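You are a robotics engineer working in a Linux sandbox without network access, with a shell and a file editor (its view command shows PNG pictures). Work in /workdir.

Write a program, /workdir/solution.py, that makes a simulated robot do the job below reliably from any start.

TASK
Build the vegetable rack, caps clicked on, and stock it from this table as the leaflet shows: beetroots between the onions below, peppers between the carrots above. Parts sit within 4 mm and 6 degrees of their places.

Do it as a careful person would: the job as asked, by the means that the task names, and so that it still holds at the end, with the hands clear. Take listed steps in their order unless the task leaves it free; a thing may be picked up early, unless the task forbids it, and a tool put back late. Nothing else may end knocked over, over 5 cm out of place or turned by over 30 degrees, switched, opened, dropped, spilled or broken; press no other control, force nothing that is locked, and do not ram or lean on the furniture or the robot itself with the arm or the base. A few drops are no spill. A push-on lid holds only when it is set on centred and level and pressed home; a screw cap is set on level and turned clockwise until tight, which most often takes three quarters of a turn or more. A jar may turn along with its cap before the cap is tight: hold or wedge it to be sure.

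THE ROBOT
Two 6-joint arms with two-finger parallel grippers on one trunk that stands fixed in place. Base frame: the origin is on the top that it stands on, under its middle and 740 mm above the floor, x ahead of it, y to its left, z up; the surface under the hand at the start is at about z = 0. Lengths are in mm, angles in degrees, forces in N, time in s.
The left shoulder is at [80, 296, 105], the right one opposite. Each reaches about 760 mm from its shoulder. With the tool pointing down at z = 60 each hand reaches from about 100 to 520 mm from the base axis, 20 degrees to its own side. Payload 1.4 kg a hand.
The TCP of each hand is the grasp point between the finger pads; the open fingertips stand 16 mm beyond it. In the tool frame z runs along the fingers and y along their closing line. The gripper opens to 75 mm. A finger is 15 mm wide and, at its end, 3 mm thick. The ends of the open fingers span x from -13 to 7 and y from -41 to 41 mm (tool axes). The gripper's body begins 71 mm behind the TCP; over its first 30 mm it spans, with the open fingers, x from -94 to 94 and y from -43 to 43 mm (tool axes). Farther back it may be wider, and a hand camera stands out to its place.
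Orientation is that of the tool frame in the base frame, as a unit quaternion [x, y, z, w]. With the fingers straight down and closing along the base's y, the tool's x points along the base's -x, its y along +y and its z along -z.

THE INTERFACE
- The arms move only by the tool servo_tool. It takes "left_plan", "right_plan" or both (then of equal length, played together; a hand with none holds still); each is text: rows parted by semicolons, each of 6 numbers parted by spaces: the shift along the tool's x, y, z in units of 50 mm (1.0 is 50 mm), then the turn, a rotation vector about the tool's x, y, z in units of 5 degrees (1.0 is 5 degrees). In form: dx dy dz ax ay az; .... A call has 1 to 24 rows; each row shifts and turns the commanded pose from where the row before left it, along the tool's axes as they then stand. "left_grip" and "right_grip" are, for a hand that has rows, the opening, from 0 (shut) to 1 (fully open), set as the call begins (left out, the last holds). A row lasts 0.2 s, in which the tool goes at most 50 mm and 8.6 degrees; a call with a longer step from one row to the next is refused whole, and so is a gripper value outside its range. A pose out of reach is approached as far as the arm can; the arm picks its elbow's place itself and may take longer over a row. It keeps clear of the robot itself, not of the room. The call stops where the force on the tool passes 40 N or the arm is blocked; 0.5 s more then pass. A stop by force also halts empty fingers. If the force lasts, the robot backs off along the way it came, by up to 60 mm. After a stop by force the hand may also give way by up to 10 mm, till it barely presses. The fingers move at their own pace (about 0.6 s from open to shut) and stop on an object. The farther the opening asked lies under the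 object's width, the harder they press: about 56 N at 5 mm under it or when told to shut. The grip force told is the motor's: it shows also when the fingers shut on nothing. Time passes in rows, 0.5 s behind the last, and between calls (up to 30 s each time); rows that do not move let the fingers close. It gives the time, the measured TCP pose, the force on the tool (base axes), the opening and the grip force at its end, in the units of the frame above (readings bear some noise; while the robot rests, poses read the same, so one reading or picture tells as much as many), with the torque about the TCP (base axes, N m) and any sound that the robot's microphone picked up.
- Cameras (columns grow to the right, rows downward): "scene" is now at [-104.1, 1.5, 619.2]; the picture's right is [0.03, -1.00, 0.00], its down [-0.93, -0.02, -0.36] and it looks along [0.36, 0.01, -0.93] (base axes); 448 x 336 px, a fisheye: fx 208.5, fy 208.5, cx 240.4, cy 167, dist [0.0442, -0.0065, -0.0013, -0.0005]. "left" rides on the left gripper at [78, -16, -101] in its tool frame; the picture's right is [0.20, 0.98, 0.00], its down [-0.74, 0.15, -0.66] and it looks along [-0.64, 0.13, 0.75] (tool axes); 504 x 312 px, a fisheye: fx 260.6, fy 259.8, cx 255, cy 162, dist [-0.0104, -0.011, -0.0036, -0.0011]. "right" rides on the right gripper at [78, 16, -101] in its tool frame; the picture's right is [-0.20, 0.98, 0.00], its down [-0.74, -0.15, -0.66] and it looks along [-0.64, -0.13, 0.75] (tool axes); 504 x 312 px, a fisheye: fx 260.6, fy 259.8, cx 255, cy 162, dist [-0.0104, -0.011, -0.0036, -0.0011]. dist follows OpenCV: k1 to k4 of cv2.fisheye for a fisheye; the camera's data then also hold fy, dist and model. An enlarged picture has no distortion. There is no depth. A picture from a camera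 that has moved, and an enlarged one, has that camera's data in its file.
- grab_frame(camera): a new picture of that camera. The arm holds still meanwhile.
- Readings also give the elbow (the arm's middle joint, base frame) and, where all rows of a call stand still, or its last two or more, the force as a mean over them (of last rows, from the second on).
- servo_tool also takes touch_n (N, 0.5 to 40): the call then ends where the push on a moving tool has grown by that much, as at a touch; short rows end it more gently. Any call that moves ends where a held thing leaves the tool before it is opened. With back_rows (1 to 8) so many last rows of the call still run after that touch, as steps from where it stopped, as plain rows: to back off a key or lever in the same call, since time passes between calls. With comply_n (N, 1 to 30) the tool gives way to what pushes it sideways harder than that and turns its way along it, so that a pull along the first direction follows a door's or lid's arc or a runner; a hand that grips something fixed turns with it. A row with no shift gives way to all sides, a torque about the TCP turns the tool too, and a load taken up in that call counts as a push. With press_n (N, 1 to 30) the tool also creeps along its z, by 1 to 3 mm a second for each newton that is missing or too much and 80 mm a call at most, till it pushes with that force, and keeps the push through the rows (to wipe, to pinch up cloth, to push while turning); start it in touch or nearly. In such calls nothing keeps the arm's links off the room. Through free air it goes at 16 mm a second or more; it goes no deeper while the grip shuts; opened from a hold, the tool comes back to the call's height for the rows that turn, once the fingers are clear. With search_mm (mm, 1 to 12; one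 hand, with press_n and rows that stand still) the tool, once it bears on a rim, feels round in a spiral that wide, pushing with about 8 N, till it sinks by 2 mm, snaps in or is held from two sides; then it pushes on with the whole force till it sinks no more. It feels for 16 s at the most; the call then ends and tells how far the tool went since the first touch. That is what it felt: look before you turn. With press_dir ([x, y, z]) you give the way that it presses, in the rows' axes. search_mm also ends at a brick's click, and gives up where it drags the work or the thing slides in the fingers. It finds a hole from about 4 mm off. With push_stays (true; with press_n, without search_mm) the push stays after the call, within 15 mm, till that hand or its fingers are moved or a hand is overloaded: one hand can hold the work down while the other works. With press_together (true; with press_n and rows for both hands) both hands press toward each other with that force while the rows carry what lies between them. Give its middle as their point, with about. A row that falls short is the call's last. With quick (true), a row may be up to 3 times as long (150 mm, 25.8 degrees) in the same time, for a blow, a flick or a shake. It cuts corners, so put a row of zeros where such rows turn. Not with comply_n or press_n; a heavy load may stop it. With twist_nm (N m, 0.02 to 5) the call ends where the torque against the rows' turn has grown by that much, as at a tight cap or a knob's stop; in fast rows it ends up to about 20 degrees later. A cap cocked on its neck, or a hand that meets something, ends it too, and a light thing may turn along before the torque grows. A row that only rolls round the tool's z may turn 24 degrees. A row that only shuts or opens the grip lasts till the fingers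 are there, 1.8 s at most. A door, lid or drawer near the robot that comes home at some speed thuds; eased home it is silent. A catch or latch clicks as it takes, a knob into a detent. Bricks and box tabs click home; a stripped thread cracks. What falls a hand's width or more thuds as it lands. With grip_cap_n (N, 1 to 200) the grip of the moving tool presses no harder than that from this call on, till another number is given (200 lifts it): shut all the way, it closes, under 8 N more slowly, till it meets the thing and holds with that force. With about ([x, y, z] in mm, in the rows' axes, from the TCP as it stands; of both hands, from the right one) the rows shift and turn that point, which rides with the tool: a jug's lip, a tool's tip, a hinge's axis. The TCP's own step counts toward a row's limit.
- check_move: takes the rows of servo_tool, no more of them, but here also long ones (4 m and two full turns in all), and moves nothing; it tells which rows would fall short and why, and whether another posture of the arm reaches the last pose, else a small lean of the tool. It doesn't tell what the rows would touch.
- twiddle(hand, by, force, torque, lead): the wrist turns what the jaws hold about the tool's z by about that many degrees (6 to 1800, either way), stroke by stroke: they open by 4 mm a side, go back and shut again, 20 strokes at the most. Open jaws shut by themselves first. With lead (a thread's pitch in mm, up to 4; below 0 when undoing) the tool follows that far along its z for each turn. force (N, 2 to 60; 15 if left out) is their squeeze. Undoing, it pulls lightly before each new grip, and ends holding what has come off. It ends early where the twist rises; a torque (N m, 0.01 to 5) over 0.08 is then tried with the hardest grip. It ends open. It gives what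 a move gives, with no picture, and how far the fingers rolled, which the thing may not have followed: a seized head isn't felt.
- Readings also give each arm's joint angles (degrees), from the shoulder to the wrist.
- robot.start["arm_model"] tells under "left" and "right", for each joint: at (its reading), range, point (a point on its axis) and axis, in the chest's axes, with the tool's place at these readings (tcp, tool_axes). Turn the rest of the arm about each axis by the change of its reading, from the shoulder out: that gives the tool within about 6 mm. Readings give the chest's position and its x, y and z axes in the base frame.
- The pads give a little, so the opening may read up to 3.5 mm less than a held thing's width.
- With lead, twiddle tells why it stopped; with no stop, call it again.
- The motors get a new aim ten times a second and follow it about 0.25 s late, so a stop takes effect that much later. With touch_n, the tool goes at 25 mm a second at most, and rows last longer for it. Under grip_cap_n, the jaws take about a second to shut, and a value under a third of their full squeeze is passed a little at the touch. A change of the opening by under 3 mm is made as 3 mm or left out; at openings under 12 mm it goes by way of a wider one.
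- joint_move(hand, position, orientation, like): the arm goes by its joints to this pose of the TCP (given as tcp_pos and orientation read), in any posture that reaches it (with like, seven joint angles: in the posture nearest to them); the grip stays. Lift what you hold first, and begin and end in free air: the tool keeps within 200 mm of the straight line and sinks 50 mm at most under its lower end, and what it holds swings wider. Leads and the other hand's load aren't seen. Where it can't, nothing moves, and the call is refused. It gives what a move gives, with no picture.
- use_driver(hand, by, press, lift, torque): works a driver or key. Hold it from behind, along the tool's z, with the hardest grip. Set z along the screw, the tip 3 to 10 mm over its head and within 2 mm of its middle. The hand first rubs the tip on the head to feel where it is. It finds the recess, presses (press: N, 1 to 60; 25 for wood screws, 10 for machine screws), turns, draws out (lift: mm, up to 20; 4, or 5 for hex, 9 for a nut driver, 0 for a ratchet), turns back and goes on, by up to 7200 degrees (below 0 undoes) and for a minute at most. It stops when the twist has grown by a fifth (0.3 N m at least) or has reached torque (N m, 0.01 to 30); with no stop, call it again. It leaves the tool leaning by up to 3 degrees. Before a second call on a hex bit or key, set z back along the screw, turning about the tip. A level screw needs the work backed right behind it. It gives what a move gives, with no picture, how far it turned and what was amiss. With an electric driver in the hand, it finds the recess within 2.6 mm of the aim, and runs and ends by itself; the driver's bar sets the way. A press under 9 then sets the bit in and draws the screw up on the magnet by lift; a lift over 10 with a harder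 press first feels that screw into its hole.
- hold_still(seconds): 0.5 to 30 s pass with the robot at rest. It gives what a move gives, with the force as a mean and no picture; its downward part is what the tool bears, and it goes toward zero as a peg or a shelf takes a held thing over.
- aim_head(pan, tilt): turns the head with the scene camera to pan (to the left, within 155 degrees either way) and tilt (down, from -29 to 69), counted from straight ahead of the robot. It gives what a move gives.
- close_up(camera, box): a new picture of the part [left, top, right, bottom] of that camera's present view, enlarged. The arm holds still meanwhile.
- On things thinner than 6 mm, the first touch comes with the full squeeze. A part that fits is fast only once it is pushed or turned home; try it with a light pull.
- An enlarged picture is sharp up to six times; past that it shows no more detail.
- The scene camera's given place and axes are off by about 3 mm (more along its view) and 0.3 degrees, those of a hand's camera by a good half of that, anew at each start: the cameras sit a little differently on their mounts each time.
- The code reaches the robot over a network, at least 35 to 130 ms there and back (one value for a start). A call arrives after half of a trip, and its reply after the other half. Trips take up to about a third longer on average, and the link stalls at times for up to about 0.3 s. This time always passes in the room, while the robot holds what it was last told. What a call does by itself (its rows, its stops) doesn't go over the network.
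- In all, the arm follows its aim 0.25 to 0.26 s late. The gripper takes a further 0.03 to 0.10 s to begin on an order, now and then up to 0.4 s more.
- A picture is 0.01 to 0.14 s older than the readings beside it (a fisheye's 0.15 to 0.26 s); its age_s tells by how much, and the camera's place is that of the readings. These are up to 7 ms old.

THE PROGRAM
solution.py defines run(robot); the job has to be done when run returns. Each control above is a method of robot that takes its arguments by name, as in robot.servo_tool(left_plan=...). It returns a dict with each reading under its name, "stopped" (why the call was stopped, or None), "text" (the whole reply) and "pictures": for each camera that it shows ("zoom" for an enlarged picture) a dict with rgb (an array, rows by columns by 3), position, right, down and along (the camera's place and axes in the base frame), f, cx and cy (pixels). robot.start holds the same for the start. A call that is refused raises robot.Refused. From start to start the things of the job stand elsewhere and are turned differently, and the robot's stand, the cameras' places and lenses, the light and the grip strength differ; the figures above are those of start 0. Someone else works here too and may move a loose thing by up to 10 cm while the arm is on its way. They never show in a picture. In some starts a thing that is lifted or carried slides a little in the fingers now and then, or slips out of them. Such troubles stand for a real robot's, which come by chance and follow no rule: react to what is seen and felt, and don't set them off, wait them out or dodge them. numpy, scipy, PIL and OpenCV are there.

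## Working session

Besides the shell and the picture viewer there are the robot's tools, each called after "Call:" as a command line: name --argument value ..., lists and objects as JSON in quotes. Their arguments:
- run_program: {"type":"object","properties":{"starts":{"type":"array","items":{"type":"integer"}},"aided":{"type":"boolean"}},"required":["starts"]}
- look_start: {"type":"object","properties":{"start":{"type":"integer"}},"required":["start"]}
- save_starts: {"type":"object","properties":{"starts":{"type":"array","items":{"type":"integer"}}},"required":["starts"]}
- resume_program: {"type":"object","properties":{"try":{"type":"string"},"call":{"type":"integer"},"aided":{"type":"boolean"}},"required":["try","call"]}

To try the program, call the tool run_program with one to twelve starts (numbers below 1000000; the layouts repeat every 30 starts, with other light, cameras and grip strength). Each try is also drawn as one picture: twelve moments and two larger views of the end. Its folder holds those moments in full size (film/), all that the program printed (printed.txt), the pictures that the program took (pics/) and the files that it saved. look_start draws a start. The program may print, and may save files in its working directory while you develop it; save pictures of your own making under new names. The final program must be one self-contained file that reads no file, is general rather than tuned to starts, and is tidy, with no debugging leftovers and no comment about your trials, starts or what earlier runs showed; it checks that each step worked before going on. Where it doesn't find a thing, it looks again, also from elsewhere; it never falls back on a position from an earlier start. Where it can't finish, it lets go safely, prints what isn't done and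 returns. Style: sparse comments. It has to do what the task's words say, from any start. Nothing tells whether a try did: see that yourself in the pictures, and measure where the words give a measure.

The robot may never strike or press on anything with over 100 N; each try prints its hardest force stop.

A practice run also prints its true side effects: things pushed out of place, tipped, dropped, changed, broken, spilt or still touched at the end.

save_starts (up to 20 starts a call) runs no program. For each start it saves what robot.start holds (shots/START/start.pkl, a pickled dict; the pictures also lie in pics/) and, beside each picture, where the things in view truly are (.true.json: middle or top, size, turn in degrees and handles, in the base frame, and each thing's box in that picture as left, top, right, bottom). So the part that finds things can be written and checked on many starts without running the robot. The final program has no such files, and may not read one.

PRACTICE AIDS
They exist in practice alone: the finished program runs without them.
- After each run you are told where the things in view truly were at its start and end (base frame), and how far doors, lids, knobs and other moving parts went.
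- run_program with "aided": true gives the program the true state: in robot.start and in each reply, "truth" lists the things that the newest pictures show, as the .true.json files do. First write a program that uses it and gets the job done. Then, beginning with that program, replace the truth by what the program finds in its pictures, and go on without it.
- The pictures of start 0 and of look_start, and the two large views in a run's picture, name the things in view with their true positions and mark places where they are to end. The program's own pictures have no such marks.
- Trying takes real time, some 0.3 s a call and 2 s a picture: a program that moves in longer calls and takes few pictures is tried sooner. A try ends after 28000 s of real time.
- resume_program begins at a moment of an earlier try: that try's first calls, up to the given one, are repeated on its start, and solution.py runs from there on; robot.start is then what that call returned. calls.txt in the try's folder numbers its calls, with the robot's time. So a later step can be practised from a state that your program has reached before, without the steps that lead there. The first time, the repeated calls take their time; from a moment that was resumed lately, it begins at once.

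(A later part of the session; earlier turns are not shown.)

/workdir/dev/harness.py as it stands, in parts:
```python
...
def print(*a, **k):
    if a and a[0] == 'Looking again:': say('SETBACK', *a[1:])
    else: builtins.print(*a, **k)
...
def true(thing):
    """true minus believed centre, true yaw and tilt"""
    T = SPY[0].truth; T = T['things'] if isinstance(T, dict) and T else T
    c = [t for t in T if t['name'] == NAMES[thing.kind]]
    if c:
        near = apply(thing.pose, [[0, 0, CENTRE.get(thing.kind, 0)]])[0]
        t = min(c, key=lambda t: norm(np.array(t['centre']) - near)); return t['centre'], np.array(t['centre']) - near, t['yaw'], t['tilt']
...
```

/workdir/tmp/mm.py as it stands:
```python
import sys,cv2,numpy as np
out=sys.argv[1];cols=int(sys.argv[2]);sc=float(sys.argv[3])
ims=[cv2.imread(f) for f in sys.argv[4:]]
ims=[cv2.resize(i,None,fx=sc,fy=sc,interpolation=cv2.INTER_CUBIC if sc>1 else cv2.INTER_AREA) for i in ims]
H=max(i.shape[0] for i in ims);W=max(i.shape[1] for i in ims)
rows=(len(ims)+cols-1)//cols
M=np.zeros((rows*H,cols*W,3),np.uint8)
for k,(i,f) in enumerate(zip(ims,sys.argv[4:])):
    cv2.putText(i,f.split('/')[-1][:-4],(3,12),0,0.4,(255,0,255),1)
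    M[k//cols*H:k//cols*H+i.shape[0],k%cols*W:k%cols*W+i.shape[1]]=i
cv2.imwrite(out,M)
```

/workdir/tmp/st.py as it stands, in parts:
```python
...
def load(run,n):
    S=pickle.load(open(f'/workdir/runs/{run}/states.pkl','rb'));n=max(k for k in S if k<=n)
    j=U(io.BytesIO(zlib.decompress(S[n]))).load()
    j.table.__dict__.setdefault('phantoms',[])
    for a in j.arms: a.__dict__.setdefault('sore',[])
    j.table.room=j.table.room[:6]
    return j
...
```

Call:
run_program --starts '[150,151,152,153,154,155,156,157,158,159,160,161]' --aided true

```text
start 150: the program ran to its end; ended at 1544 s after 1075 calls; force stops 0; side effects: none; picture: runs/030_start150/film.png
truly, at the start (base frame, mm): green basket middle [290.0, -85.0, 31.0], turned -92.0 degrees; yellow basket middle [326.0, 189.0, 31.0], turned 2.0 degrees; rack post middle [225.0, 350.0, 101.0], turned -91.0 degrees; rack post middle [285.0, 348.0, 101.0], turned -91.0 degrees; rack post middle [345.0, 347.0, 101.0], turned -91.0 degrees; rack post middle [405.0, 345.0, 101.0], turned -91.0 degrees; red onion middle [243.0, -306.0, 29.0], turned -94.0 degrees; red onion middle [340.0, -387.0, 29.0], turned 66.0 degrees; red onion middle [328.0, -470.0, 29.0], turned 106.0 degrees; red onion middle [429.0, -401.0, 29.0], turned -174.0 degrees; beetroot middle [237.0, -384.0, 27.0], turned -55.0 degrees; beetroot middle [444.0, -317.0, 27.0], turned 145.0 degrees; green pepper middle [228.0, -470.0, 42.0], turned -15.0 degrees; green pepper middle [344.0, -310.0, 42.0], turned 25.0 degrees; carrot middle [419.0, -58.0, 14.0], turned -90.0 degrees; carrot middle [479.0, -50.0, 14.0], turned 87.0 degrees
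truly, at the end (base frame, mm): green basket middle [200.0, -96.0, 31.0], turned -77.0 degrees; yellow basket middle [200.0, -96.0, 157.0], turned -77.0 degrees; rack post middle [277.0, -208.0, 107.0], turned 139.0 degrees; rack post middle [180.0, -231.0, 107.0], turned -167.0 degrees; rack post middle [220.0, 38.0, 107.0], turned -159.0 degrees; rack post middle [123.0, 16.0, 107.0], turned -137.0 degrees; red onion middle [183.0, -176.0, 29.0], turned 33.0 degrees; red onion middle [149.0, -32.0, 29.0], turned 169.0 degrees; beetroot middle [166.0, -105.0, 27.0], turned 93.0 degrees; green pepper middle [210.0, -139.0, 168.0], turned 108.0 degrees; green pepper middle [191.0, -53.0, 168.0], turned 87.0 degrees; carrot middle [153.0, -108.0, 144.0], turned 102.0 degrees; carrot middle [250.0, -85.0, 145.0], turned 103.0 degrees; post cap middle [220.0, 38.0, 200.0], turned -85.0 degrees; post cap middle [123.0, 16.0, 200.0], turned -128.0 degrees; post cap middle [277.0, -208.0, 200.0], turned -148.0 degrees
SLIP beetroot (252.7 -128.3 103.9 h7.6 t3.2)
[300 468s] SETBACK simulated slip
[]
[1075 1541s] END real 1992s

start 151: the program ran to its end; ended at 489 s after 316 calls; force stops 0; side effects: none; picture: runs/030_start151/film.png
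truly, at the start (base frame, mm): green basket middle [232.0, 51.0, 31.0], turned -98.0 degrees; yellow basket middle [306.0, 304.0, 31.0], turned 1.0 degrees; rack post middle [168.0, 438.0, 101.0], turned -91.0 degrees; rack post middle [228.0, 437.0, 101.0], turned -91.0 degrees; rack post middle [288.0, 437.0, 101.0], turned -91.0 degrees; rack post middle [348.0, 436.0, 101.0], turned -91.0 degrees; red onion middle [189.0, -201.0, 29.0], turned -91.0 degrees; red onion middle [290.0, -277.0, 29.0], turned 69.0 degrees; red onion middle [282.0, -361.0, 29.0], turned 109.0 degrees; red onion middle [380.0, -286.0, 29.0], turned -171.0 degrees; beetroot middle [187.0, -279.0, 27.0], turned -52.0 degrees; beetroot middle [390.0, -202.0, 27.0], turned 148.0 degrees; green pepper middle [182.0, -365.0, 42.0], turned -12.0 degrees; green pepper middle [290.0, -199.0, 42.0], turned 28.0 degrees; carrot middle [392.0, 63.0, 14.0], turned -74.0 degrees; carrot middle [477.0, 54.0, 14.0], turned 96.0 degrees
truly, at the end (base frame, mm): green basket middle [237.0, -10.0, 39.0], turned -84.0 degrees; yellow basket middle [306.0, 304.0, 31.0], turned 1.0 degrees; rack post middle [168.0, 438.0, 101.0], turned -91.0 degrees; rack post middle [228.0, 437.0, 101.0], turned -91.0 degrees; rack post middle [288.0, 437.0, 101.0], turned -91.0 degrees; rack post middle [348.0, 436.0, 101.0], turned -91.0 degrees; red onion middle [188.0, -204.0, 29.0], turned -92.0 degrees; red onion middle [291.0, -277.0, 29.0], turned 69.0 degrees; red onion middle [282.0, -361.0, 29.0], turned 109.0 degrees; red onion middle [380.0, -287.0, 29.0], turned -171.0 degrees; beetroot middle [187.0, -279.0, 27.0], turned -52.0 degrees; beetroot middle [390.0, -202.0, 27.0], turned 148.0 degrees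; green pepper middle [183.0, -365.0, 42.0], turned -12.0 degrees; green pepper middle [290.0, -200.0, 42.0], turned 28.0 degrees; carrot middle [392.0, 63.0, 14.0], turned -74.0 degrees; carrot middle [477.0, 54.0, 14.0], turned 96.0 degrees
[138 232s] SETBACK the green basket is not where it was
[156 260s] SETBACK the green basket is not where it was
[175 288s] SETBACK the green basket is not where it was
[194 317s] SETBACK the green basket is not where it was
[214 344s] SETBACK the green basket is not where it was
[232 371s] SETBACK the green basket is not where it was
[253 400s] SETBACK the green basket is not where it was
[270 427s] SETBACK the green basket is not where it was
GAVE UP
['a onion is not in its place', 'a onion is not in its place', 'a onion is not in its place', 'a onion is not in its place', 'a beetroot is not in its place', 'a beetroot is not in its place', 'a post is not in its place', 'a post is not in its place', 'a post is not in its place', 'a post is not in its place', 'a yellow is not in its place', 'a cap is not in its place', 'a cap is not in its place', 'a cap is not in its place', 'a cap is not in its place', 'a carrot is not in its place', 'a carrot is not in its place', 'a pepper is not in its place', 'a pepper is not in its place']
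[316 485s] END real 776s

start 152: the program ran to its end; ended at 1939 s after 1263 calls; force stops 0; side effects: none; picture: runs/030_start152/film.png
truly, at the start (base frame, mm): green basket middle [251.0, -343.0, 31.0], turned -87.0 degrees; yellow basket middle [319.0, -85.0, 31.0], turned 177.0 degrees; rack post middle [244.0, 76.0, 101.0], turned -94.0 degrees; rack post middle [304.0, 72.0, 101.0], turned -94.0 degrees; rack post middle [364.0, 68.0, 101.0], turned -94.0 degrees; rack post middle [424.0, 64.0, 101.0], turned -94.0 degrees; red onion middle [142.0, -610.0, 29.0], turned -81.0 degrees; red onion middle [255.0, -666.0, 29.0], turned 79.0 degrees; red onion middle [262.0, -750.0, 29.0], turned 119.0 degrees; red onion middle [345.0, -660.0, 29.0], turned -161.0 degrees; beetroot middle [153.0, -687.0, 27.0], turned -42.0 degrees; beetroot middle [340.0, -575.0, 27.0], turned 158.0 degrees; green pepper middle [164.0, -772.0, 42.0], turned -2.0 degrees; green pepper middle [241.0, -590.0, 42.0], turned 38.0 degrees; carrot middle [410.0, -352.0, 14.0], turned -98.0 degrees; carrot middle [487.0, -347.0, 14.0], turned 83.0 degrees
truly, at the end (base frame, mm): green basket middle [284.0, -318.0, 31.0], turned -87.0 degrees; yellow basket middle [284.0, -318.0, 157.0], turned 93.0 degrees; rack post middle [241.0, -447.0, 107.0], turned 177.0 degrees; rack post middle [341.0, -441.0, 107.0], turned -177.0 degrees; rack post middle [228.0, -194.0, 107.0], turned -110.0 degrees; rack post middle [327.0, -189.0, 107.0], turned -117.0 degrees; red onion middle [316.0, -244.0, 29.0], turned -3.0 degrees; red onion middle [255.0, -392.0, 29.0], turned 132.0 degrees; red onion middle [247.0, -249.0, 29.0], turned -91.0 degrees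; red onion middle [322.0, -390.0, 29.0], turned -66.0 degrees; beetroot middle [251.0, -320.0, 27.0], turned 130.0 degrees; beetroot middle [319.0, -317.0, 27.0], turned -149.0 degrees; green pepper middle [283.0, -275.0, 168.0], turned 73.0 degrees; green pepper middle [287.0, -360.0, 168.0], turned 80.0 degrees; carrot middle [235.0, -321.0, 145.0], turned 93.0 degrees; carrot middle [335.0, -314.0, 144.0], turned 93.0 degrees
[54 92s] SETBACK the green basket is not where it was
SLIP onion (136.2 -616.1 75.6 h10.0 t0.4)
[162 301s] SETBACK simulated slip
[]
[1263 1936s] END real 2467s

start 153: the program ran to its end; ended at 1645 s after 1130 calls; force stops 0; side effects: none; picture: runs/030_start153/film.png
truly, at the start (base frame, mm): green basket middle [271.0, -47.0, 31.0], turned -80.0 degrees; yellow basket middle [385.0, 237.0, 31.0], turned 0.0 degrees; rack post middle [263.0, 374.0, 101.0], turned -92.0 degrees; rack post middle [323.0, 373.0, 101.0], turned -92.0 degrees; rack post middle [383.0, 371.0, 101.0], turned -92.0 degrees; rack post middle [443.0, 369.0, 101.0], turned -92.0 degrees; red onion middle [206.0, -329.0, 29.0], turned -85.0 degrees; red onion middle [316.0, -392.0, 29.0], turned 75.0 degrees; red onion middle [317.0, -477.0, 29.0], turned 115.0 degrees; red onion middle [405.0, -392.0, 29.0], turned -165.0 degrees; beetroot middle [213.0, -406.0, 27.0], turned -46.0 degrees; beetroot middle [406.0, -307.0, 27.0], turned 154.0 degrees; green pepper middle [219.0, -492.0, 42.0], turned -6.0 degrees; green pepper middle [307.0, -316.0, 42.0], turned 34.0 degrees; carrot middle [410.0, -48.0, 14.0], turned -91.0 degrees; carrot middle [475.0, -53.0, 14.0], turned 90.0 degrees
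truly, at the end (base frame, mm): green basket middle [187.0, -3.0, 31.0], turned -64.0 degrees; yellow basket middle [187.0, -3.0, 157.0], turned -64.0 degrees; rack post middle [197.0, -138.0, 107.0], turned -161.0 degrees; rack post middle [178.0, 133.0, 107.0], turned -131.0 degrees; rack post middle [87.0, 90.0, 107.0], turned -178.0 degrees; red onion middle [123.0, 47.0, 29.0], turned -170.0 degrees; red onion middle [187.0, -81.0, 29.0], turned 146.0 degrees; beetroot middle [156.0, -18.0, 27.0], turned -60.0 degrees; green pepper middle [168.0, 36.0, 168.0], turned 140.0 degrees; green pepper middle [207.0, -43.0, 168.0], turned 96.0 degrees; carrot middle [142.0, -23.0, 145.0], turned 116.0 degrees; carrot middle [233.0, 19.0, 145.0], turned 116.0 degrees; post cap middle [87.0, 90.0, 200.0], turned -80.0 degrees; post cap middle [177.0, 133.0, 200.0], turned -93.0 degrees; post cap middle [287.0, -95.0, 200.0], turned -91.0 degrees; post cap middle [197.0, -138.0, 200.0], turned -120.0 degrees
SLIP beetroot (213.9 -406.3 71.1 h-0.1 t0.3)
[375 560s] SETBACK simulated slip
[]
[1130 1641s] END real 2118s

start 154: the program ran to its end; ended at 191 s after 153 calls; force stops 0; side effects: none; picture: runs/030_start154/film.png
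truly, at the start (base frame, mm): green basket middle [272.0, -332.0, 31.0], turned -98.0 degrees; yellow basket middle [264.0, -78.0, 31.0], turned 0.0 degrees; rack post middle [168.0, 53.0, 101.0], turned -91.0 degrees; rack post middle [228.0, 52.0, 101.0], turned -91.0 degrees; rack post middle [288.0, 51.0, 101.0], turned -91.0 degrees; rack post middle [348.0, 51.0, 101.0], turned -91.0 degrees; red onion middle [149.0, -576.0, 29.0], turned -86.0 degrees; red onion middle [256.0, -642.0, 29.0], turned 74.0 degrees; red onion middle [255.0, -727.0, 29.0], turned 114.0 degrees; red onion middle [346.0, -645.0, 29.0], turned -166.0 degrees; beetroot middle [153.0, -653.0, 27.0], turned -47.0 degrees; beetroot middle [349.0, -559.0, 27.0], turned 153.0 degrees; green pepper middle [156.0, -740.0, 42.0], turned -7.0 degrees; green pepper middle [249.0, -566.0, 42.0], turned 33.0 degrees; carrot middle [413.0, -367.0, 14.0], turned -95.0 degrees; carrot middle [480.0, -352.0, 14.0], turned 89.0 degrees
truly, at the end (base frame, mm): green basket middle [284.0, -365.0, 39.0], turned -113.0 degrees; yellow basket middle [264.0, -78.0, 31.0], turned 0.0 degrees; rack post middle [168.0, 53.0, 101.0], turned -91.0 degrees; rack post middle [228.0, 52.0, 101.0], turned -91.0 degrees; rack post middle [288.0, 51.0, 101.0], turned -91.0 degrees; rack post middle [348.0, 51.0, 101.0], turned -91.0 degrees; red onion middle [148.0, -576.0, 29.0], turned -86.0 degrees; red onion middle [256.0, -643.0, 29.0], turned 74.0 degrees; red onion middle [255.0, -727.0, 29.0], turned 114.0 degrees; red onion middle [346.0, -645.0, 29.0], turned -166.0 degrees; beetroot middle [153.0, -654.0, 27.0], turned -47.0 degrees; beetroot middle [349.0, -560.0, 27.0], turned 153.0 degrees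; green pepper middle [156.0, -740.0, 42.0], turned -7.0 degrees; green pepper middle [249.0, -566.0, 42.0], turned 33.0 degrees; carrot middle [413.0, -367.0, 14.0], turned -95.0 degrees; carrot middle [480.0, -352.0, 14.0], turned 89.0 degrees
[103 170s] SETBACK the green part is not to be seen
[108 170s] SETBACK the green part is not to be seen
[113 170s] SETBACK the green part is not to be seen
[118 170s] SETBACK the green part is not to be seen
[123 170s] SETBACK the green part is not to be seen
[128 170s] SETBACK the green part is not to be seen
[133 170s] SETBACK the green part is not to be seen
[138 170s] SETBACK the green part is not to be seen
GAVE UP
['a onion is not in its place', 'a onion is not in its place', 'a onion is not in its place', 'a onion is not in its place', 'a beetroot is not in its place', 'a beetroot is not in its place', 'a post is not in its place', 'a post is not in its place', 'a post is not in its place', 'a post is not in its place', 'a yellow is not in its place', 'a cap is not in its place', 'a cap is not in its place', 'a cap is not in its place', 'a cap is not in its place', 'a carrot is not in its place', 'a carrot is not in its place', 'a pepper is not in its place', 'a pepper is not in its place']
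[153 170s] END real 372s

start 155: the program ran to its end; ended at 580 s after 433 calls; force stops 0; side effects: none; picture: runs/030_start155/film.png
truly, at the start (base frame, mm): green basket middle [237.0, 38.0, 31.0], turned -83.0 degrees; yellow basket middle [414.0, 312.0, 31.0], turned -10.0 degrees; rack post middle [224.0, 478.0, 101.0], turned -90.0 degrees; rack post middle [284.0, 478.0, 101.0], turned -90.0 degrees; rack post middle [344.0, 478.0, 101.0], turned -90.0 degrees; rack post middle [404.0, 477.0, 101.0], turned -90.0 degrees; red onion middle [220.0, -228.0, 29.0], turned -84.0 degrees; red onion middle [330.0, -291.0, 29.0], turned 76.0 degrees; red onion middle [332.0, -375.0, 29.0], turned 116.0 degrees; red onion middle [420.0, -290.0, 29.0], turned -164.0 degrees; beetroot middle [228.0, -306.0, 27.0], turned -45.0 degrees; beetroot middle [420.0, -205.0, 27.0], turned 155.0 degrees; green pepper middle [234.0, -392.0, 42.0], turned -5.0 degrees; green pepper middle [320.0, -215.0, 42.0], turned 35.0 degrees; carrot middle [389.0, 37.0, 14.0], turned -101.0 degrees; carrot middle [465.0, 39.0, 14.0], turned 84.0 degrees
truly, at the end (base frame, mm): green basket middle [169.0, -15.0, 31.0], turned -68.0 degrees; yellow basket middle [414.0, 312.0, 31.0], turned -10.0 degrees; rack post middle [224.0, 478.0, 101.0], turned -90.0 degrees; rack post middle [284.0, 478.0, 101.0], turned -90.0 degrees; rack post middle [344.0, 478.0, 101.0], turned -90.0 degrees; rack post middle [404.0, 477.0, 101.0], turned -90.0 degrees; red onion middle [243.0, -76.0, 29.0], turned -166.0 degrees; red onion middle [110.0, 42.0, 29.0], turned 137.0 degrees; red onion middle [165.0, -95.0, 29.0], turned 147.0 degrees; red onion middle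 [162.0, 73.0, 29.0], turned -91.0 degrees; beetroot middle [200.0, 43.0, 27.0], turned 10.0 degrees; beetroot middle [201.0, -4.0, 27.0], turned 176.0 degrees; green pepper middle [234.0, -392.0, 42.0], turned -5.0 degrees; green pepper middle [320.0, -215.0, 42.0], turned 35.0 degrees; carrot middle [389.0, 37.0, 14.0], turned -101.0 degrees; carrot middle [465.0, 39.0, 14.0], turned 84.0 degrees
SLIP beetroot (227.1 -60.8 143.1 h11.8 t10.3)
[271 453s] SETBACK simulated slip
[319 528s] SETBACK no way to move a beetroot
[337 538s] SETBACK no way to move a beetroot
[353 538s] SETBACK no way to move a beetroot
[369 538s] SETBACK no way to move a beetroot
[385 538s] SETBACK no way to move a beetroot
[401 538s] SETBACK no way to move a beetroot
[417 538s] SETBACK no way to move a beetroot
GAVE UP
['a beetroot is not in its place', 'a post is not in its place', 'a post is not in its place', 'a post is not in its place', 'a post is not in its place', 'a yellow is not in its place', 'a cap is not in its place', 'a cap is not in its place', 'a cap is not in its place', 'a cap is not in its place', 'a carrot is not in its place', 'a carrot is not in its place', 'a pepper is not in its place', 'a pepper is not in its place', 'a onion lies off its place', 'a onion lies off its place']
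[433 538s] END real 878s

start 156: the program ran to its end; ended at 674 s after 400 calls; force stops 0; side effects: none; picture: runs/030_start156/film.png
truly, at the start (base frame, mm): green basket middle [259.0, 55.0, 31.0], turned -94.0 degrees; yellow basket middle [283.0, 299.0, 31.0], turned -2.0 degrees; rack post middle [268.0, 447.0, 101.0], turned -87.0 degrees; rack post middle [328.0, 450.0, 101.0], turned -87.0 degrees; rack post middle [388.0, 453.0, 101.0], turned -87.0 degrees; rack post middle [448.0, 456.0, 101.0], turned -87.0 degrees; red onion middle [219.0, -194.0, 29.0], turned -84.0 degrees; red onion middle [330.0, -256.0, 29.0], turned 76.0 degrees; red onion middle [333.0, -341.0, 29.0], turned 116.0 degrees; red onion middle [419.0, -254.0, 29.0], turned -164.0 degrees; beetroot middle [227.0, -272.0, 27.0], turned -45.0 degrees; beetroot middle [419.0, -169.0, 27.0], turned 155.0 degrees; green pepper middle [234.0, -358.0, 42.0], turned -5.0 degrees; green pepper middle [319.0, -180.0, 42.0], turned 35.0 degrees; carrot middle [398.0, 51.0, 14.0], turned -93.0 degrees; carrot middle [479.0, 52.0, 14.0], turned 85.0 degrees
truly, at the end (base frame, mm): green basket middle [196.0, -2.0, 39.0], turned -94.0 degrees; yellow basket middle [283.0, 300.0, 31.0], turned -2.0 degrees; rack post middle [268.0, 447.0, 101.0], turned -87.0 degrees; rack post middle [328.0, 450.0, 101.0], turned -87.0 degrees; rack post middle [388.0, 453.0, 101.0], turned -87.0 degrees; rack post middle [448.0, 456.0, 101.0], turned -87.0 degrees; red onion middle [148.0, -61.0, 40.0], turned 27.0 degrees; red onion middle [206.0, 74.0, 33.0], turned 74.0 degrees; red onion middle [229.0, -61.0, 40.0], turned -126.0 degrees; red onion middle [157.0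, 84.0, 32.0], turned -113.0 degrees; beetroot middle [228.0, -272.0, 27.0], turned -45.0 degrees; beetroot middle [419.0, -170.0, 27.0], turned 155.0 degrees; green pepper middle [235.0, -358.0, 42.0], turned -5.0 degrees; green pepper middle [320.0, -180.0, 42.0], turned 35.0 degrees; carrot middle [398.0, 51.0, 14.0], turned -93.0 degrees; carrot middle [479.0, 52.0, 14.0], turned 85.0 degrees
[123 229s] SETBACK the green basket is not where it was
SLIP onion (349.2 9.2 351.7 h-32.5 t67.7)
[129 243s] SETBACK simulated slip
[156 297s] SETBACK the green basket is not where it was
[171 326s] SETBACK the green basket is not where it was
[186 354s] SETBACK the green basket is not where it was
[324 589s] SETBACK the green basket is not where it was
[332 601s] SETBACK the green part is not to be seen
[350 618s] SETBACK the green basket is not where it was
GAVE UP
['a beetroot is not in its place', 'a beetroot is not in its place', 'a post is not in its place', 'a post is not in its place', 'a post is not in its place', 'a post is not in its place', 'a yellow is not in its place', 'a cap is not in its place', 'a cap is not in its place', 'a cap is not in its place', 'a cap is not in its place', 'a carrot is not in its place', 'a carrot is not in its place', 'a pepper is not in its place', 'a pepper is not in its place', 'a onion lies off its place', 'a onion lies off its place', 'a onion lies off its place', 'a onion lies off its place']
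[400 670s] END real 942s

start 157: the program ran to its end; ended at 1525 s after 1019 calls; force stops 0; side effects: none; picture: runs/030_start157/film.png
truly, at the start (base frame, mm): green basket middle [166.0, -10.0, 31.0], turned -86.0 degrees; yellow basket middle [352.0, 259.0, 31.0], turned 170.0 degrees; rack post middle [274.0, 427.0, 101.0], turned -94.0 degrees; rack post middle [334.0, 423.0, 101.0], turned -94.0 degrees; rack post middle [394.0, 419.0, 101.0], turned -94.0 degrees; rack post middle [453.0, 414.0, 101.0], turned -94.0 degrees; red onion middle [231.0, -248.0, 29.0], turned -94.0 degrees; red onion middle [329.0, -330.0, 29.0], turned 66.0 degrees; red onion middle [316.0, -413.0, 29.0], turned 106.0 degrees; red onion middle [417.0, -344.0, 29.0], turned -174.0 degrees; beetroot middle [225.0, -326.0, 27.0], turned -55.0 degrees; beetroot middle [432.0, -260.0, 27.0], turned 145.0 degrees; green pepper middle [216.0, -412.0, 42.0], turned -15.0 degrees; green pepper middle [332.0, -253.0, 42.0], turned 25.0 degrees; carrot middle [346.0, 0.0, 14.0], turned -108.0 degrees; carrot middle [471.0, -8.0, 14.0], turned 78.0 degrees
truly, at the end (base frame, mm): green basket middle [193.0, 33.0, 31.0], turned -86.0 degrees; yellow basket middle [193.0, 33.0, 157.0], turned 94.0 degrees; rack post middle [136.0, 157.0, 107.0], turned 177.0 degrees; rack post middle [235.0, 163.0, 107.0], turned -146.0 degrees; rack post middle [151.0, -96.0, 107.0], turned -169.0 degrees; red onion middle [164.0, -41.0, 29.0], turned 20.0 degrees; red onion middle [223.0, 110.0, 29.0], turned 99.0 degrees; red onion middle [155.0, 104.0, 29.0], turned -27.0 degrees; beetroot middle [160.0, 32.0, 27.0], turned -89.0 degrees; green pepper middle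 [193.0, 78.0, 168.0], turned 152.0 degrees; green pepper middle [196.0, -12.0, 168.0], turned 68.0 degrees; carrot middle [144.0, 49.0, 145.0], turned 91.0 degrees; carrot middle [243.0, 36.0, 144.0], turned 93.0 degrees; post cap middle [136.0, 157.0, 199.0], turned 141.0 degrees; post cap middle [151.0, -96.0, 200.0], turned -124.0 degrees; post cap middle [251.0, -90.0, 199.0], turned -84.0 degrees
SLIP onion (214.9 90.5 86.6 h102.5 t0.6)
[130 238s] SETBACK simulated slip
['a carrot lies off its place']
[1019 1522s] END real 1978s

start 158: the program ran to its end; ended at 204 s after 160 calls; force stops 0; side effects: none; picture: runs/030_start158/film.png
truly, at the start (base frame, mm): green basket middle [270.0, -269.0, 31.0], turned -82.0 degrees; yellow basket middle [216.0, -4.0, 31.0], turned -174.0 degrees; rack post middle [230.0, 162.0, 101.0], turned -86.0 degrees; rack post middle [289.0, 166.0, 101.0], turned -86.0 degrees; rack post middle [349.0, 171.0, 101.0], turned -86.0 degrees; rack post middle [409.0, 175.0, 101.0], turned -86.0 degrees; red onion middle [218.0, -525.0, 29.0], turned -83.0 degrees; red onion middle [330.0, -585.0, 29.0], turned 77.0 degrees; red onion middle [334.0, -670.0, 29.0], turned 117.0 degrees; red onion middle [419.0, -582.0, 29.0], turned -163.0 degrees; beetroot middle [227.0, -603.0, 27.0], turned -44.0 degrees; beetroot middle [417.0, -497.0, 27.0], turned 156.0 degrees; green pepper middle [236.0, -689.0, 42.0], turned -4.0 degrees; green pepper middle [318.0, -509.0, 42.0], turned 36.0 degrees; carrot middle [408.0, -263.0, 14.0], turned -90.0 degrees; carrot middle [479.0, -250.0, 14.0], turned 87.0 degrees
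truly, at the end (base frame, mm): green basket middle [262.0, -316.0, 39.0], turned -97.0 degrees; yellow basket middle [216.0, -4.0, 31.0], turned -174.0 degrees; rack post middle [230.0, 162.0, 101.0], turned -86.0 degrees; rack post middle [289.0, 166.0, 101.0], turned -86.0 degrees; rack post middle [349.0, 171.0, 101.0], turned -86.0 degrees; rack post middle [409.0, 175.0, 101.0], turned -86.0 degrees; red onion middle [218.0, -526.0, 29.0], turned -83.0 degrees; red onion middle [329.0, -586.0, 29.0], turned 77.0 degrees; red onion middle [334.0, -670.0, 29.0], turned 117.0 degrees; red onion middle [419.0, -583.0, 29.0], turned -163.0 degrees; beetroot middle [227.0, -603.0, 27.0], turned -44.0 degrees; beetroot middle [417.0, -497.0, 27.0], turned 156.0 degrees; green pepper middle [235.0, -689.0, 42.0], turned -4.0 degrees; green pepper middle [318.0, -509.0, 42.0], turned 36.0 degrees; carrot middle [408.0, -263.0, 14.0], turned -90.0 degrees; carrot middle [479.0, -250.0, 14.0], turned 87.0 degrees
[93 162s] SETBACK the green is not where it was
[100 172s] SETBACK the green part is not to be seen
[105 172s] SETBACK the green part is not to be seen
[110 172s] SETBACK the green part is not to be seen
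[115 172s] SETBACK the green part is not to be seen
[120 172s] SETBACK the green part is not to be seen
[125 172s] SETBACK the green part is not to be seen
[130 172s] SETBACK the green part is not to be seen
[135 172s] SETBACK the green part is not to be seen
[140 172s] SETBACK the green part is not to be seen
[145 172s] SETBACK the green part is not to be seen
GAVE UP
['a onion is not in its place', 'a onion is not in its place', 'a onion is not in its place', 'a onion is not in its place', 'a beetroot is not in its place', 'a beetroot is not in its place', 'a post is not in its place', 'a post is not in its place', 'a post is not in its place', 'a post is not in its place', 'a yellow is not in its place', 'a cap is not in its place', 'a cap is not in its place', 'a cap is not in its place', 'a cap is not in its place', 'a carrot is not in its place', 'a carrot is not in its place', 'a pepper is not in its place', 'a pepper is not in its place']
[160 172s] END real 370s

start 159: the program ran to its end; ended at 1609 s after 1083 calls; force stops 0; side effects: none; picture: runs/030_start159/film.png
truly, at the start (base frame, mm): green basket middle [233.0, -21.0, 31.0], turned -83.0 degrees; yellow basket middle [412.0, 242.0, 31.0], turned -1.0 degrees; rack post middle [220.0, 411.0, 101.0], turned -86.0 degrees; rack post middle [280.0, 415.0, 101.0], turned -86.0 degrees; rack post middle [340.0, 419.0, 101.0], turned -86.0 degrees; rack post middle [400.0, 423.0, 101.0], turned -86.0 degrees; red onion middle [229.0, -257.0, 29.0], turned -95.0 degrees; red onion middle [325.0, -339.0, 29.0], turned 65.0 degrees; red onion middle [311.0, -423.0, 29.0], turned 105.0 degrees; red onion middle [413.0, -355.0, 29.0], turned -175.0 degrees; beetroot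 middle [221.0, -335.0, 27.0], turned -56.0 degrees; beetroot middle [429.0, -271.0, 27.0], turned 144.0 degrees; green pepper middle [211.0, -421.0, 42.0], turned -16.0 degrees; green pepper middle [330.0, -262.0, 42.0], turned 24.0 degrees; carrot middle [386.0, 9.0, 14.0], turned -98.0 degrees; carrot middle [464.0, 16.0, 14.0], turned 103.0 degrees
truly, at the end (base frame, mm): green basket middle [140.0, -1.0, 31.0], turned -83.0 degrees; yellow basket middle [140.0, -1.0, 157.0], turned -83.0 degrees; rack post middle [76.0, 119.0, 107.0], turned 153.0 degrees; rack post middle [205.0, -121.0, 107.0], turned -175.0 degrees; rack post middle [106.0, -132.0, 107.0], turned -173.0 degrees; rack post middle [175.0, 131.0, 107.0], turned -149.0 degrees; red onion middle [117.0, -76.0, 29.0], turned 31.0 degrees; red onion middle [96.0, 68.0, 24.0], turned 120.0 degrees; beetroot middle [108.0, -7.0, 27.0], turned -140.0 degrees; green pepper middle [134.0, 43.0, 168.0], turned 138.0 degrees; green pepper middle [146.0, -44.0, 168.0], turned 77.0 degrees; carrot middle [192.0, 6.0, 144.0], turned -83.0 degrees; carrot middle [91.0, -6.0, 144.0], turned -84.0 degrees; post cap middle [76.0, 119.0, 200.0], turned 34.0 degrees; post cap middle [205.0, -120.0, 200.0], turned -125.0 degrees; post cap middle [175.0, 131.0, 200.0], turned -19.0 degrees
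SLIP onion (285.8 -21.3 188.3 h-44.1 t26.0)
[146 268s] SETBACK simulated slip
[]
[1083 1606s] END real 2034s

start 160: the program ran to its end; ended at 171 s after 146 calls; force stops 0; side effects: none; picture: runs/030_start160/film.png
truly, at the start (base frame, mm): green basket middle [273.0, -337.0, 31.0], turned -96.0 degrees; yellow basket middle [305.0, -88.0, 31.0], turned -2.0 degrees; rack post middle [268.0, 65.0, 101.0], turned -88.0 degrees; rack post middle [328.0, 67.0, 101.0], turned -88.0 degrees; rack post middle [388.0, 70.0, 101.0], turned -88.0 degrees; rack post middle [448.0, 72.0, 101.0], turned -88.0 degrees; red onion middle [196.0, -571.0, 29.0], turned -97.0 degrees; red onion middle [288.0, -657.0, 29.0], turned 63.0 degrees; red onion middle [271.0, -740.0, 29.0], turned 103.0 degrees; red onion middle [376.0, -677.0, 29.0], turned -177.0 degrees; beetroot middle [185.0, -648.0, 27.0], turned -58.0 degrees; beetroot middle [395.0, -594.0, 27.0], turned 142.0 degrees; green pepper middle [171.0, -733.0, 42.0], turned -18.0 degrees; green pepper middle [296.0, -580.0, 42.0], turned 22.0 degrees; carrot middle [406.0, -350.0, 14.0], turned -87.0 degrees; carrot middle [487.0, -354.0, 14.0], turned 93.0 degrees
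truly, at the end (base frame, mm): green basket middle [257.0, -381.0, 39.0], turned -111.0 degrees; yellow basket middle [305.0, -88.0, 31.0], turned -2.0 degrees; rack post middle [268.0, 65.0, 101.0], turned -88.0 degrees; rack post middle [328.0, 67.0, 101.0], turned -88.0 degrees; rack post middle [388.0, 70.0, 101.0], turned -88.0 degrees; rack post middle [448.0, 72.0, 101.0], turned -88.0 degrees; red onion middle [196.0, -571.0, 29.0], turned -97.0 degrees; red onion middle [289.0, -657.0, 29.0], turned 63.0 degrees; red onion middle [271.0, -740.0, 29.0], turned 103.0 degrees; red onion middle [376.0, -677.0, 29.0], turned -177.0 degrees; beetroot middle [185.0, -648.0, 27.0], turned -59.0 degrees; beetroot middle [396.0, -594.0, 27.0], turned 141.0 degrees; green pepper middle [171.0, -733.0, 42.0], turned -19.0 degrees; green pepper middle [297.0, -581.0, 42.0], turned 21.0 degrees; carrot middle [406.0, -350.0, 14.0], turned -87.0 degrees; carrot middle [487.0, -354.0, 14.0], turned 93.0 degrees
[97 150s] SETBACK the green part is not to be seen
[102 150s] SETBACK the green part is not to be seen
[107 150s] SETBACK the green part is not to be seen
[112 150s] SETBACK the green part is not to be seen
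[117 150s] SETBACK the green part is not to be seen
[122 150s] SETBACK the green part is not to be seen
[127 150s] SETBACK the green part is not to be seen
[132 150s] SETBACK the green part is not to be seen
GAVE UP
['a onion is not in its place', 'a onion is not in its place', 'a onion is not in its place', 'a onion is not in its place', 'a beetroot is not in its place', 'a beetroot is not in its place', 'a post is not in its place', 'a post is not in its place', 'a post is not in its place', 'a post is not in its place', 'a yellow is not in its place', 'a cap is not in its place', 'a cap is not in its place', 'a cap is not in its place', 'a cap is not in its place', 'a carrot is not in its place', 'a carrot is not in its place', 'a pepper is not in its place', 'a pepper is not in its place']
[146 150s] END real 319s

start 161: the program ran to its end; ended at 1471 s after 965 calls; force stops 0; side effects: none; picture: runs/030_start161/film.png
truly, at the start (base frame, mm): green basket middle [232.0, 60.0, 31.0], turned -93.0 degrees; yellow basket middle [314.0, 300.0, 31.0], turned 1.0 degrees; rack post middle [289.0, 472.0, 101.0], turned -100.0 degrees; rack post middle [348.0, 462.0, 101.0], turned -100.0 degrees; rack post middle [407.0, 451.0, 101.0], turned -100.0 degrees; rack post middle [466.0, 441.0, 101.0], turned -100.0 degrees; red onion middle [220.0, -234.0, 29.0], turned -83.0 degrees; red onion middle [331.0, -296.0, 29.0], turned 77.0 degrees; red onion middle [334.0, -380.0, 29.0], turned 117.0 degrees; red onion middle [421.0, -294.0, 29.0], turned -163.0 degrees; beetroot middle [229.0, -312.0, 27.0], turned -45.0 degrees; beetroot middle [420.0, -208.0, 27.0], turned 155.0 degrees; green pepper middle [236.0, -398.0, 42.0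], turned -5.0 degrees; green pepper middle [320.0, -219.0, 42.0], turned 35.0 degrees; carrot middle [361.0, 104.0, 14.0], turned -85.0 degrees; carrot middle [458.0, 63.0, 14.0], turned 88.0 degrees
truly, at the end (base frame, mm): green basket middle [187.0, 62.0, 31.0], turned -78.0 degrees; yellow basket middle [187.0, 62.0, 157.0], turned -78.0 degrees; rack post middle [112.0, 176.0, 107.0], turned 162.0 degrees; rack post middle [164.0, -72.0, 107.0], turned -176.0 degrees; rack post middle [210.0, 196.0, 107.0], turned -164.0 degrees; red onion middle [138.0, 125.0, 29.0], turned 169.0 degrees; red onion middle [171.0, -16.0, 29.0], turned 130.0 degrees; beetroot middle [153.0, 54.0, 27.0], turned -112.0 degrees; green pepper middle [176.0, 105.0, 168.0], turned 142.0 degrees; green pepper middle [197.0, 19.0, 168.0], turned 86.0 degrees; carrot middle [238.0, 72.0, 144.0], turned -79.0 degrees; carrot middle [138.0, 53.0, 144.0], turned -79.0 degrees; post cap middle [112.0, 176.0, 200.0], turned -15.0 degrees; post cap middle [164.0, -72.0, 199.0], turned -151.0 degrees; post cap middle [262.0, -51.0, 200.0], turned -157.0 degrees; post cap middle [210.0, 197.0, 199.0], turned -145.0 degrees
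SLIP carrot (230.5 73.4 196.4 h-14.1 t90.2)
[746 1158s] SETBACK simulated slip
[]
[965 1468s] END real 1917s
```

```bash
cd /workdir; python3 - <<'EOF'
import json,glob
for f in sorted(glob.glob('shots/*/pics/*scene*.true.json'))[:3]:
    d=json.load(open(f));T=d['things'] if isinstance(d,dict) else d
    print(f,[(t['name'],t.get('centre'),t.get('size'),t.get('yaw')) for t in T if 'tray' in t['name'] or 'green basket' in t['name']])
EOF
for s in 151 154 156 158 160; do echo "== $s"; grep -E "TAKE.*green|PLACED green|\]    tray" runs/030_start$s/log.txt | cut -c1-170 | head -3; done; python3 tmp/mm.py tmp/a.png 3 1.4 $(for s in 151 154 156 158 160 155; do ls runs/030_start$s/pics/*_scene.png | tail -1; done)
```

```text
shots/0/pics/000_scene.true.json [('green basket', [290.0, -85.0, 31.0], [276.0, 161.0, 62.0], -92.0)]
shots/1/pics/000_scene.true.json [('green basket', [232.0, 51.0, 31.0], [276.0, 161.0, 62.0], -98.0)]
shots/10/pics/000_scene.true.json [('green basket', [273.0, -337.0, 31.0], [276.0, 161.0, 62.0], -96.0)]
== 151
[23 19s]    tray (292.0 -284.0 0.0 h178.5 t0.0) 1.00
[85 132s] TAKE left green (230.8 53.6 0.0 h81.9 t0.0) -> (237.2 -8.0 0.0 h96.9 t0.0) SPOT cost 0.0 0.0 pitch 82 82 [ 72   1 120  52  92 -27] [ 74  20  98  57  94 -10]
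[111 180s] PLACED green (240.2 -8.4 0.1 h98.0 t0.0) local LOOSE misfit -1.00 TRUE ([237.0, -10.0, 39.0], array([-3.2, -1.6,  7.9]), -84.0, 3)
== 154
[20 19s]    tray (256.0 -652.0 0.0 h0.0 t0.0) 1.00
[44 65s] TAKE right green (273.5 -335.2 0.0 h81.5 t0.0) -> (239.4 -360.5 0.0 h81.5 t0.0) SPOT cost 0.0 0.1 pitch 84 84 [  0  14 108  65  89 -82] [ -5   7 116  64  90 -87]
[63 98s] PLACED green (241.0 -361.2 -0.0 h81.4 t0.0) local LOOSE misfit -1.00 TRUE ([240.0, -357.0, 31.0], array([-1. ,  4.2,  0. ]), -98.0, 0)
== 156
[18 19s]    tray (328.0 -264.0 0.0 h4.5 t0.0) 1.00
[73 120s] TAKE left green (258.1 56.4 0.0 h85.9 t0.0) -> (193.9 0.9 0.0 h85.9 t0.0) SPOT cost 0.0 0.0 pitch 84 84 [ 70   9 113  56  94 -24] [ 83  17 102  60  95 -11]
[99 174s] PLACED green (196.8 -0.0 0.0 h86.9 t0.0) local LOOSE misfit -1.00 TRUE ([196.0, -2.0, 39.0], array([-0.8, -2. ,  8. ]), -94.0, 3)
== 158
[19 19s]    tray (332.0 -592.0 0.0 h6.0 t0.0) 1.00
[69 120s] TAKE right green (270.7 -268.6 -0.1 h98.0 t0.0) -> (262.1 -315.2 0.0 h83.0 t0.0) SPOT cost 0.0 0.0 pitch 84 84 [  0  13 108  65  91  83] [-13  10 111  65  91  8
== 160
[18 19s]    tray (296.0 -664.0 0.0 h171.0 t0.0) 1.00
[64 100s] TAKE right green (277.2 -335.9 0.0 h84.4 t0.0) -> (257.9 -379.2 0.0 h69.4 t0.0) SPOT cost 0.0 0.0 pitch 84 84 [-30 -29 144  61  88  65] [-42 -32 145  62  89  69
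[90 140s] PLACED green (262.4 -381.3 0.0 h70.0 t0.0) local LOOSE misfit -1.00 TRUE ([257.0, -381.0, 39.0], array([-5.4,  0.3,  8. ]), -111.0, 3)
```

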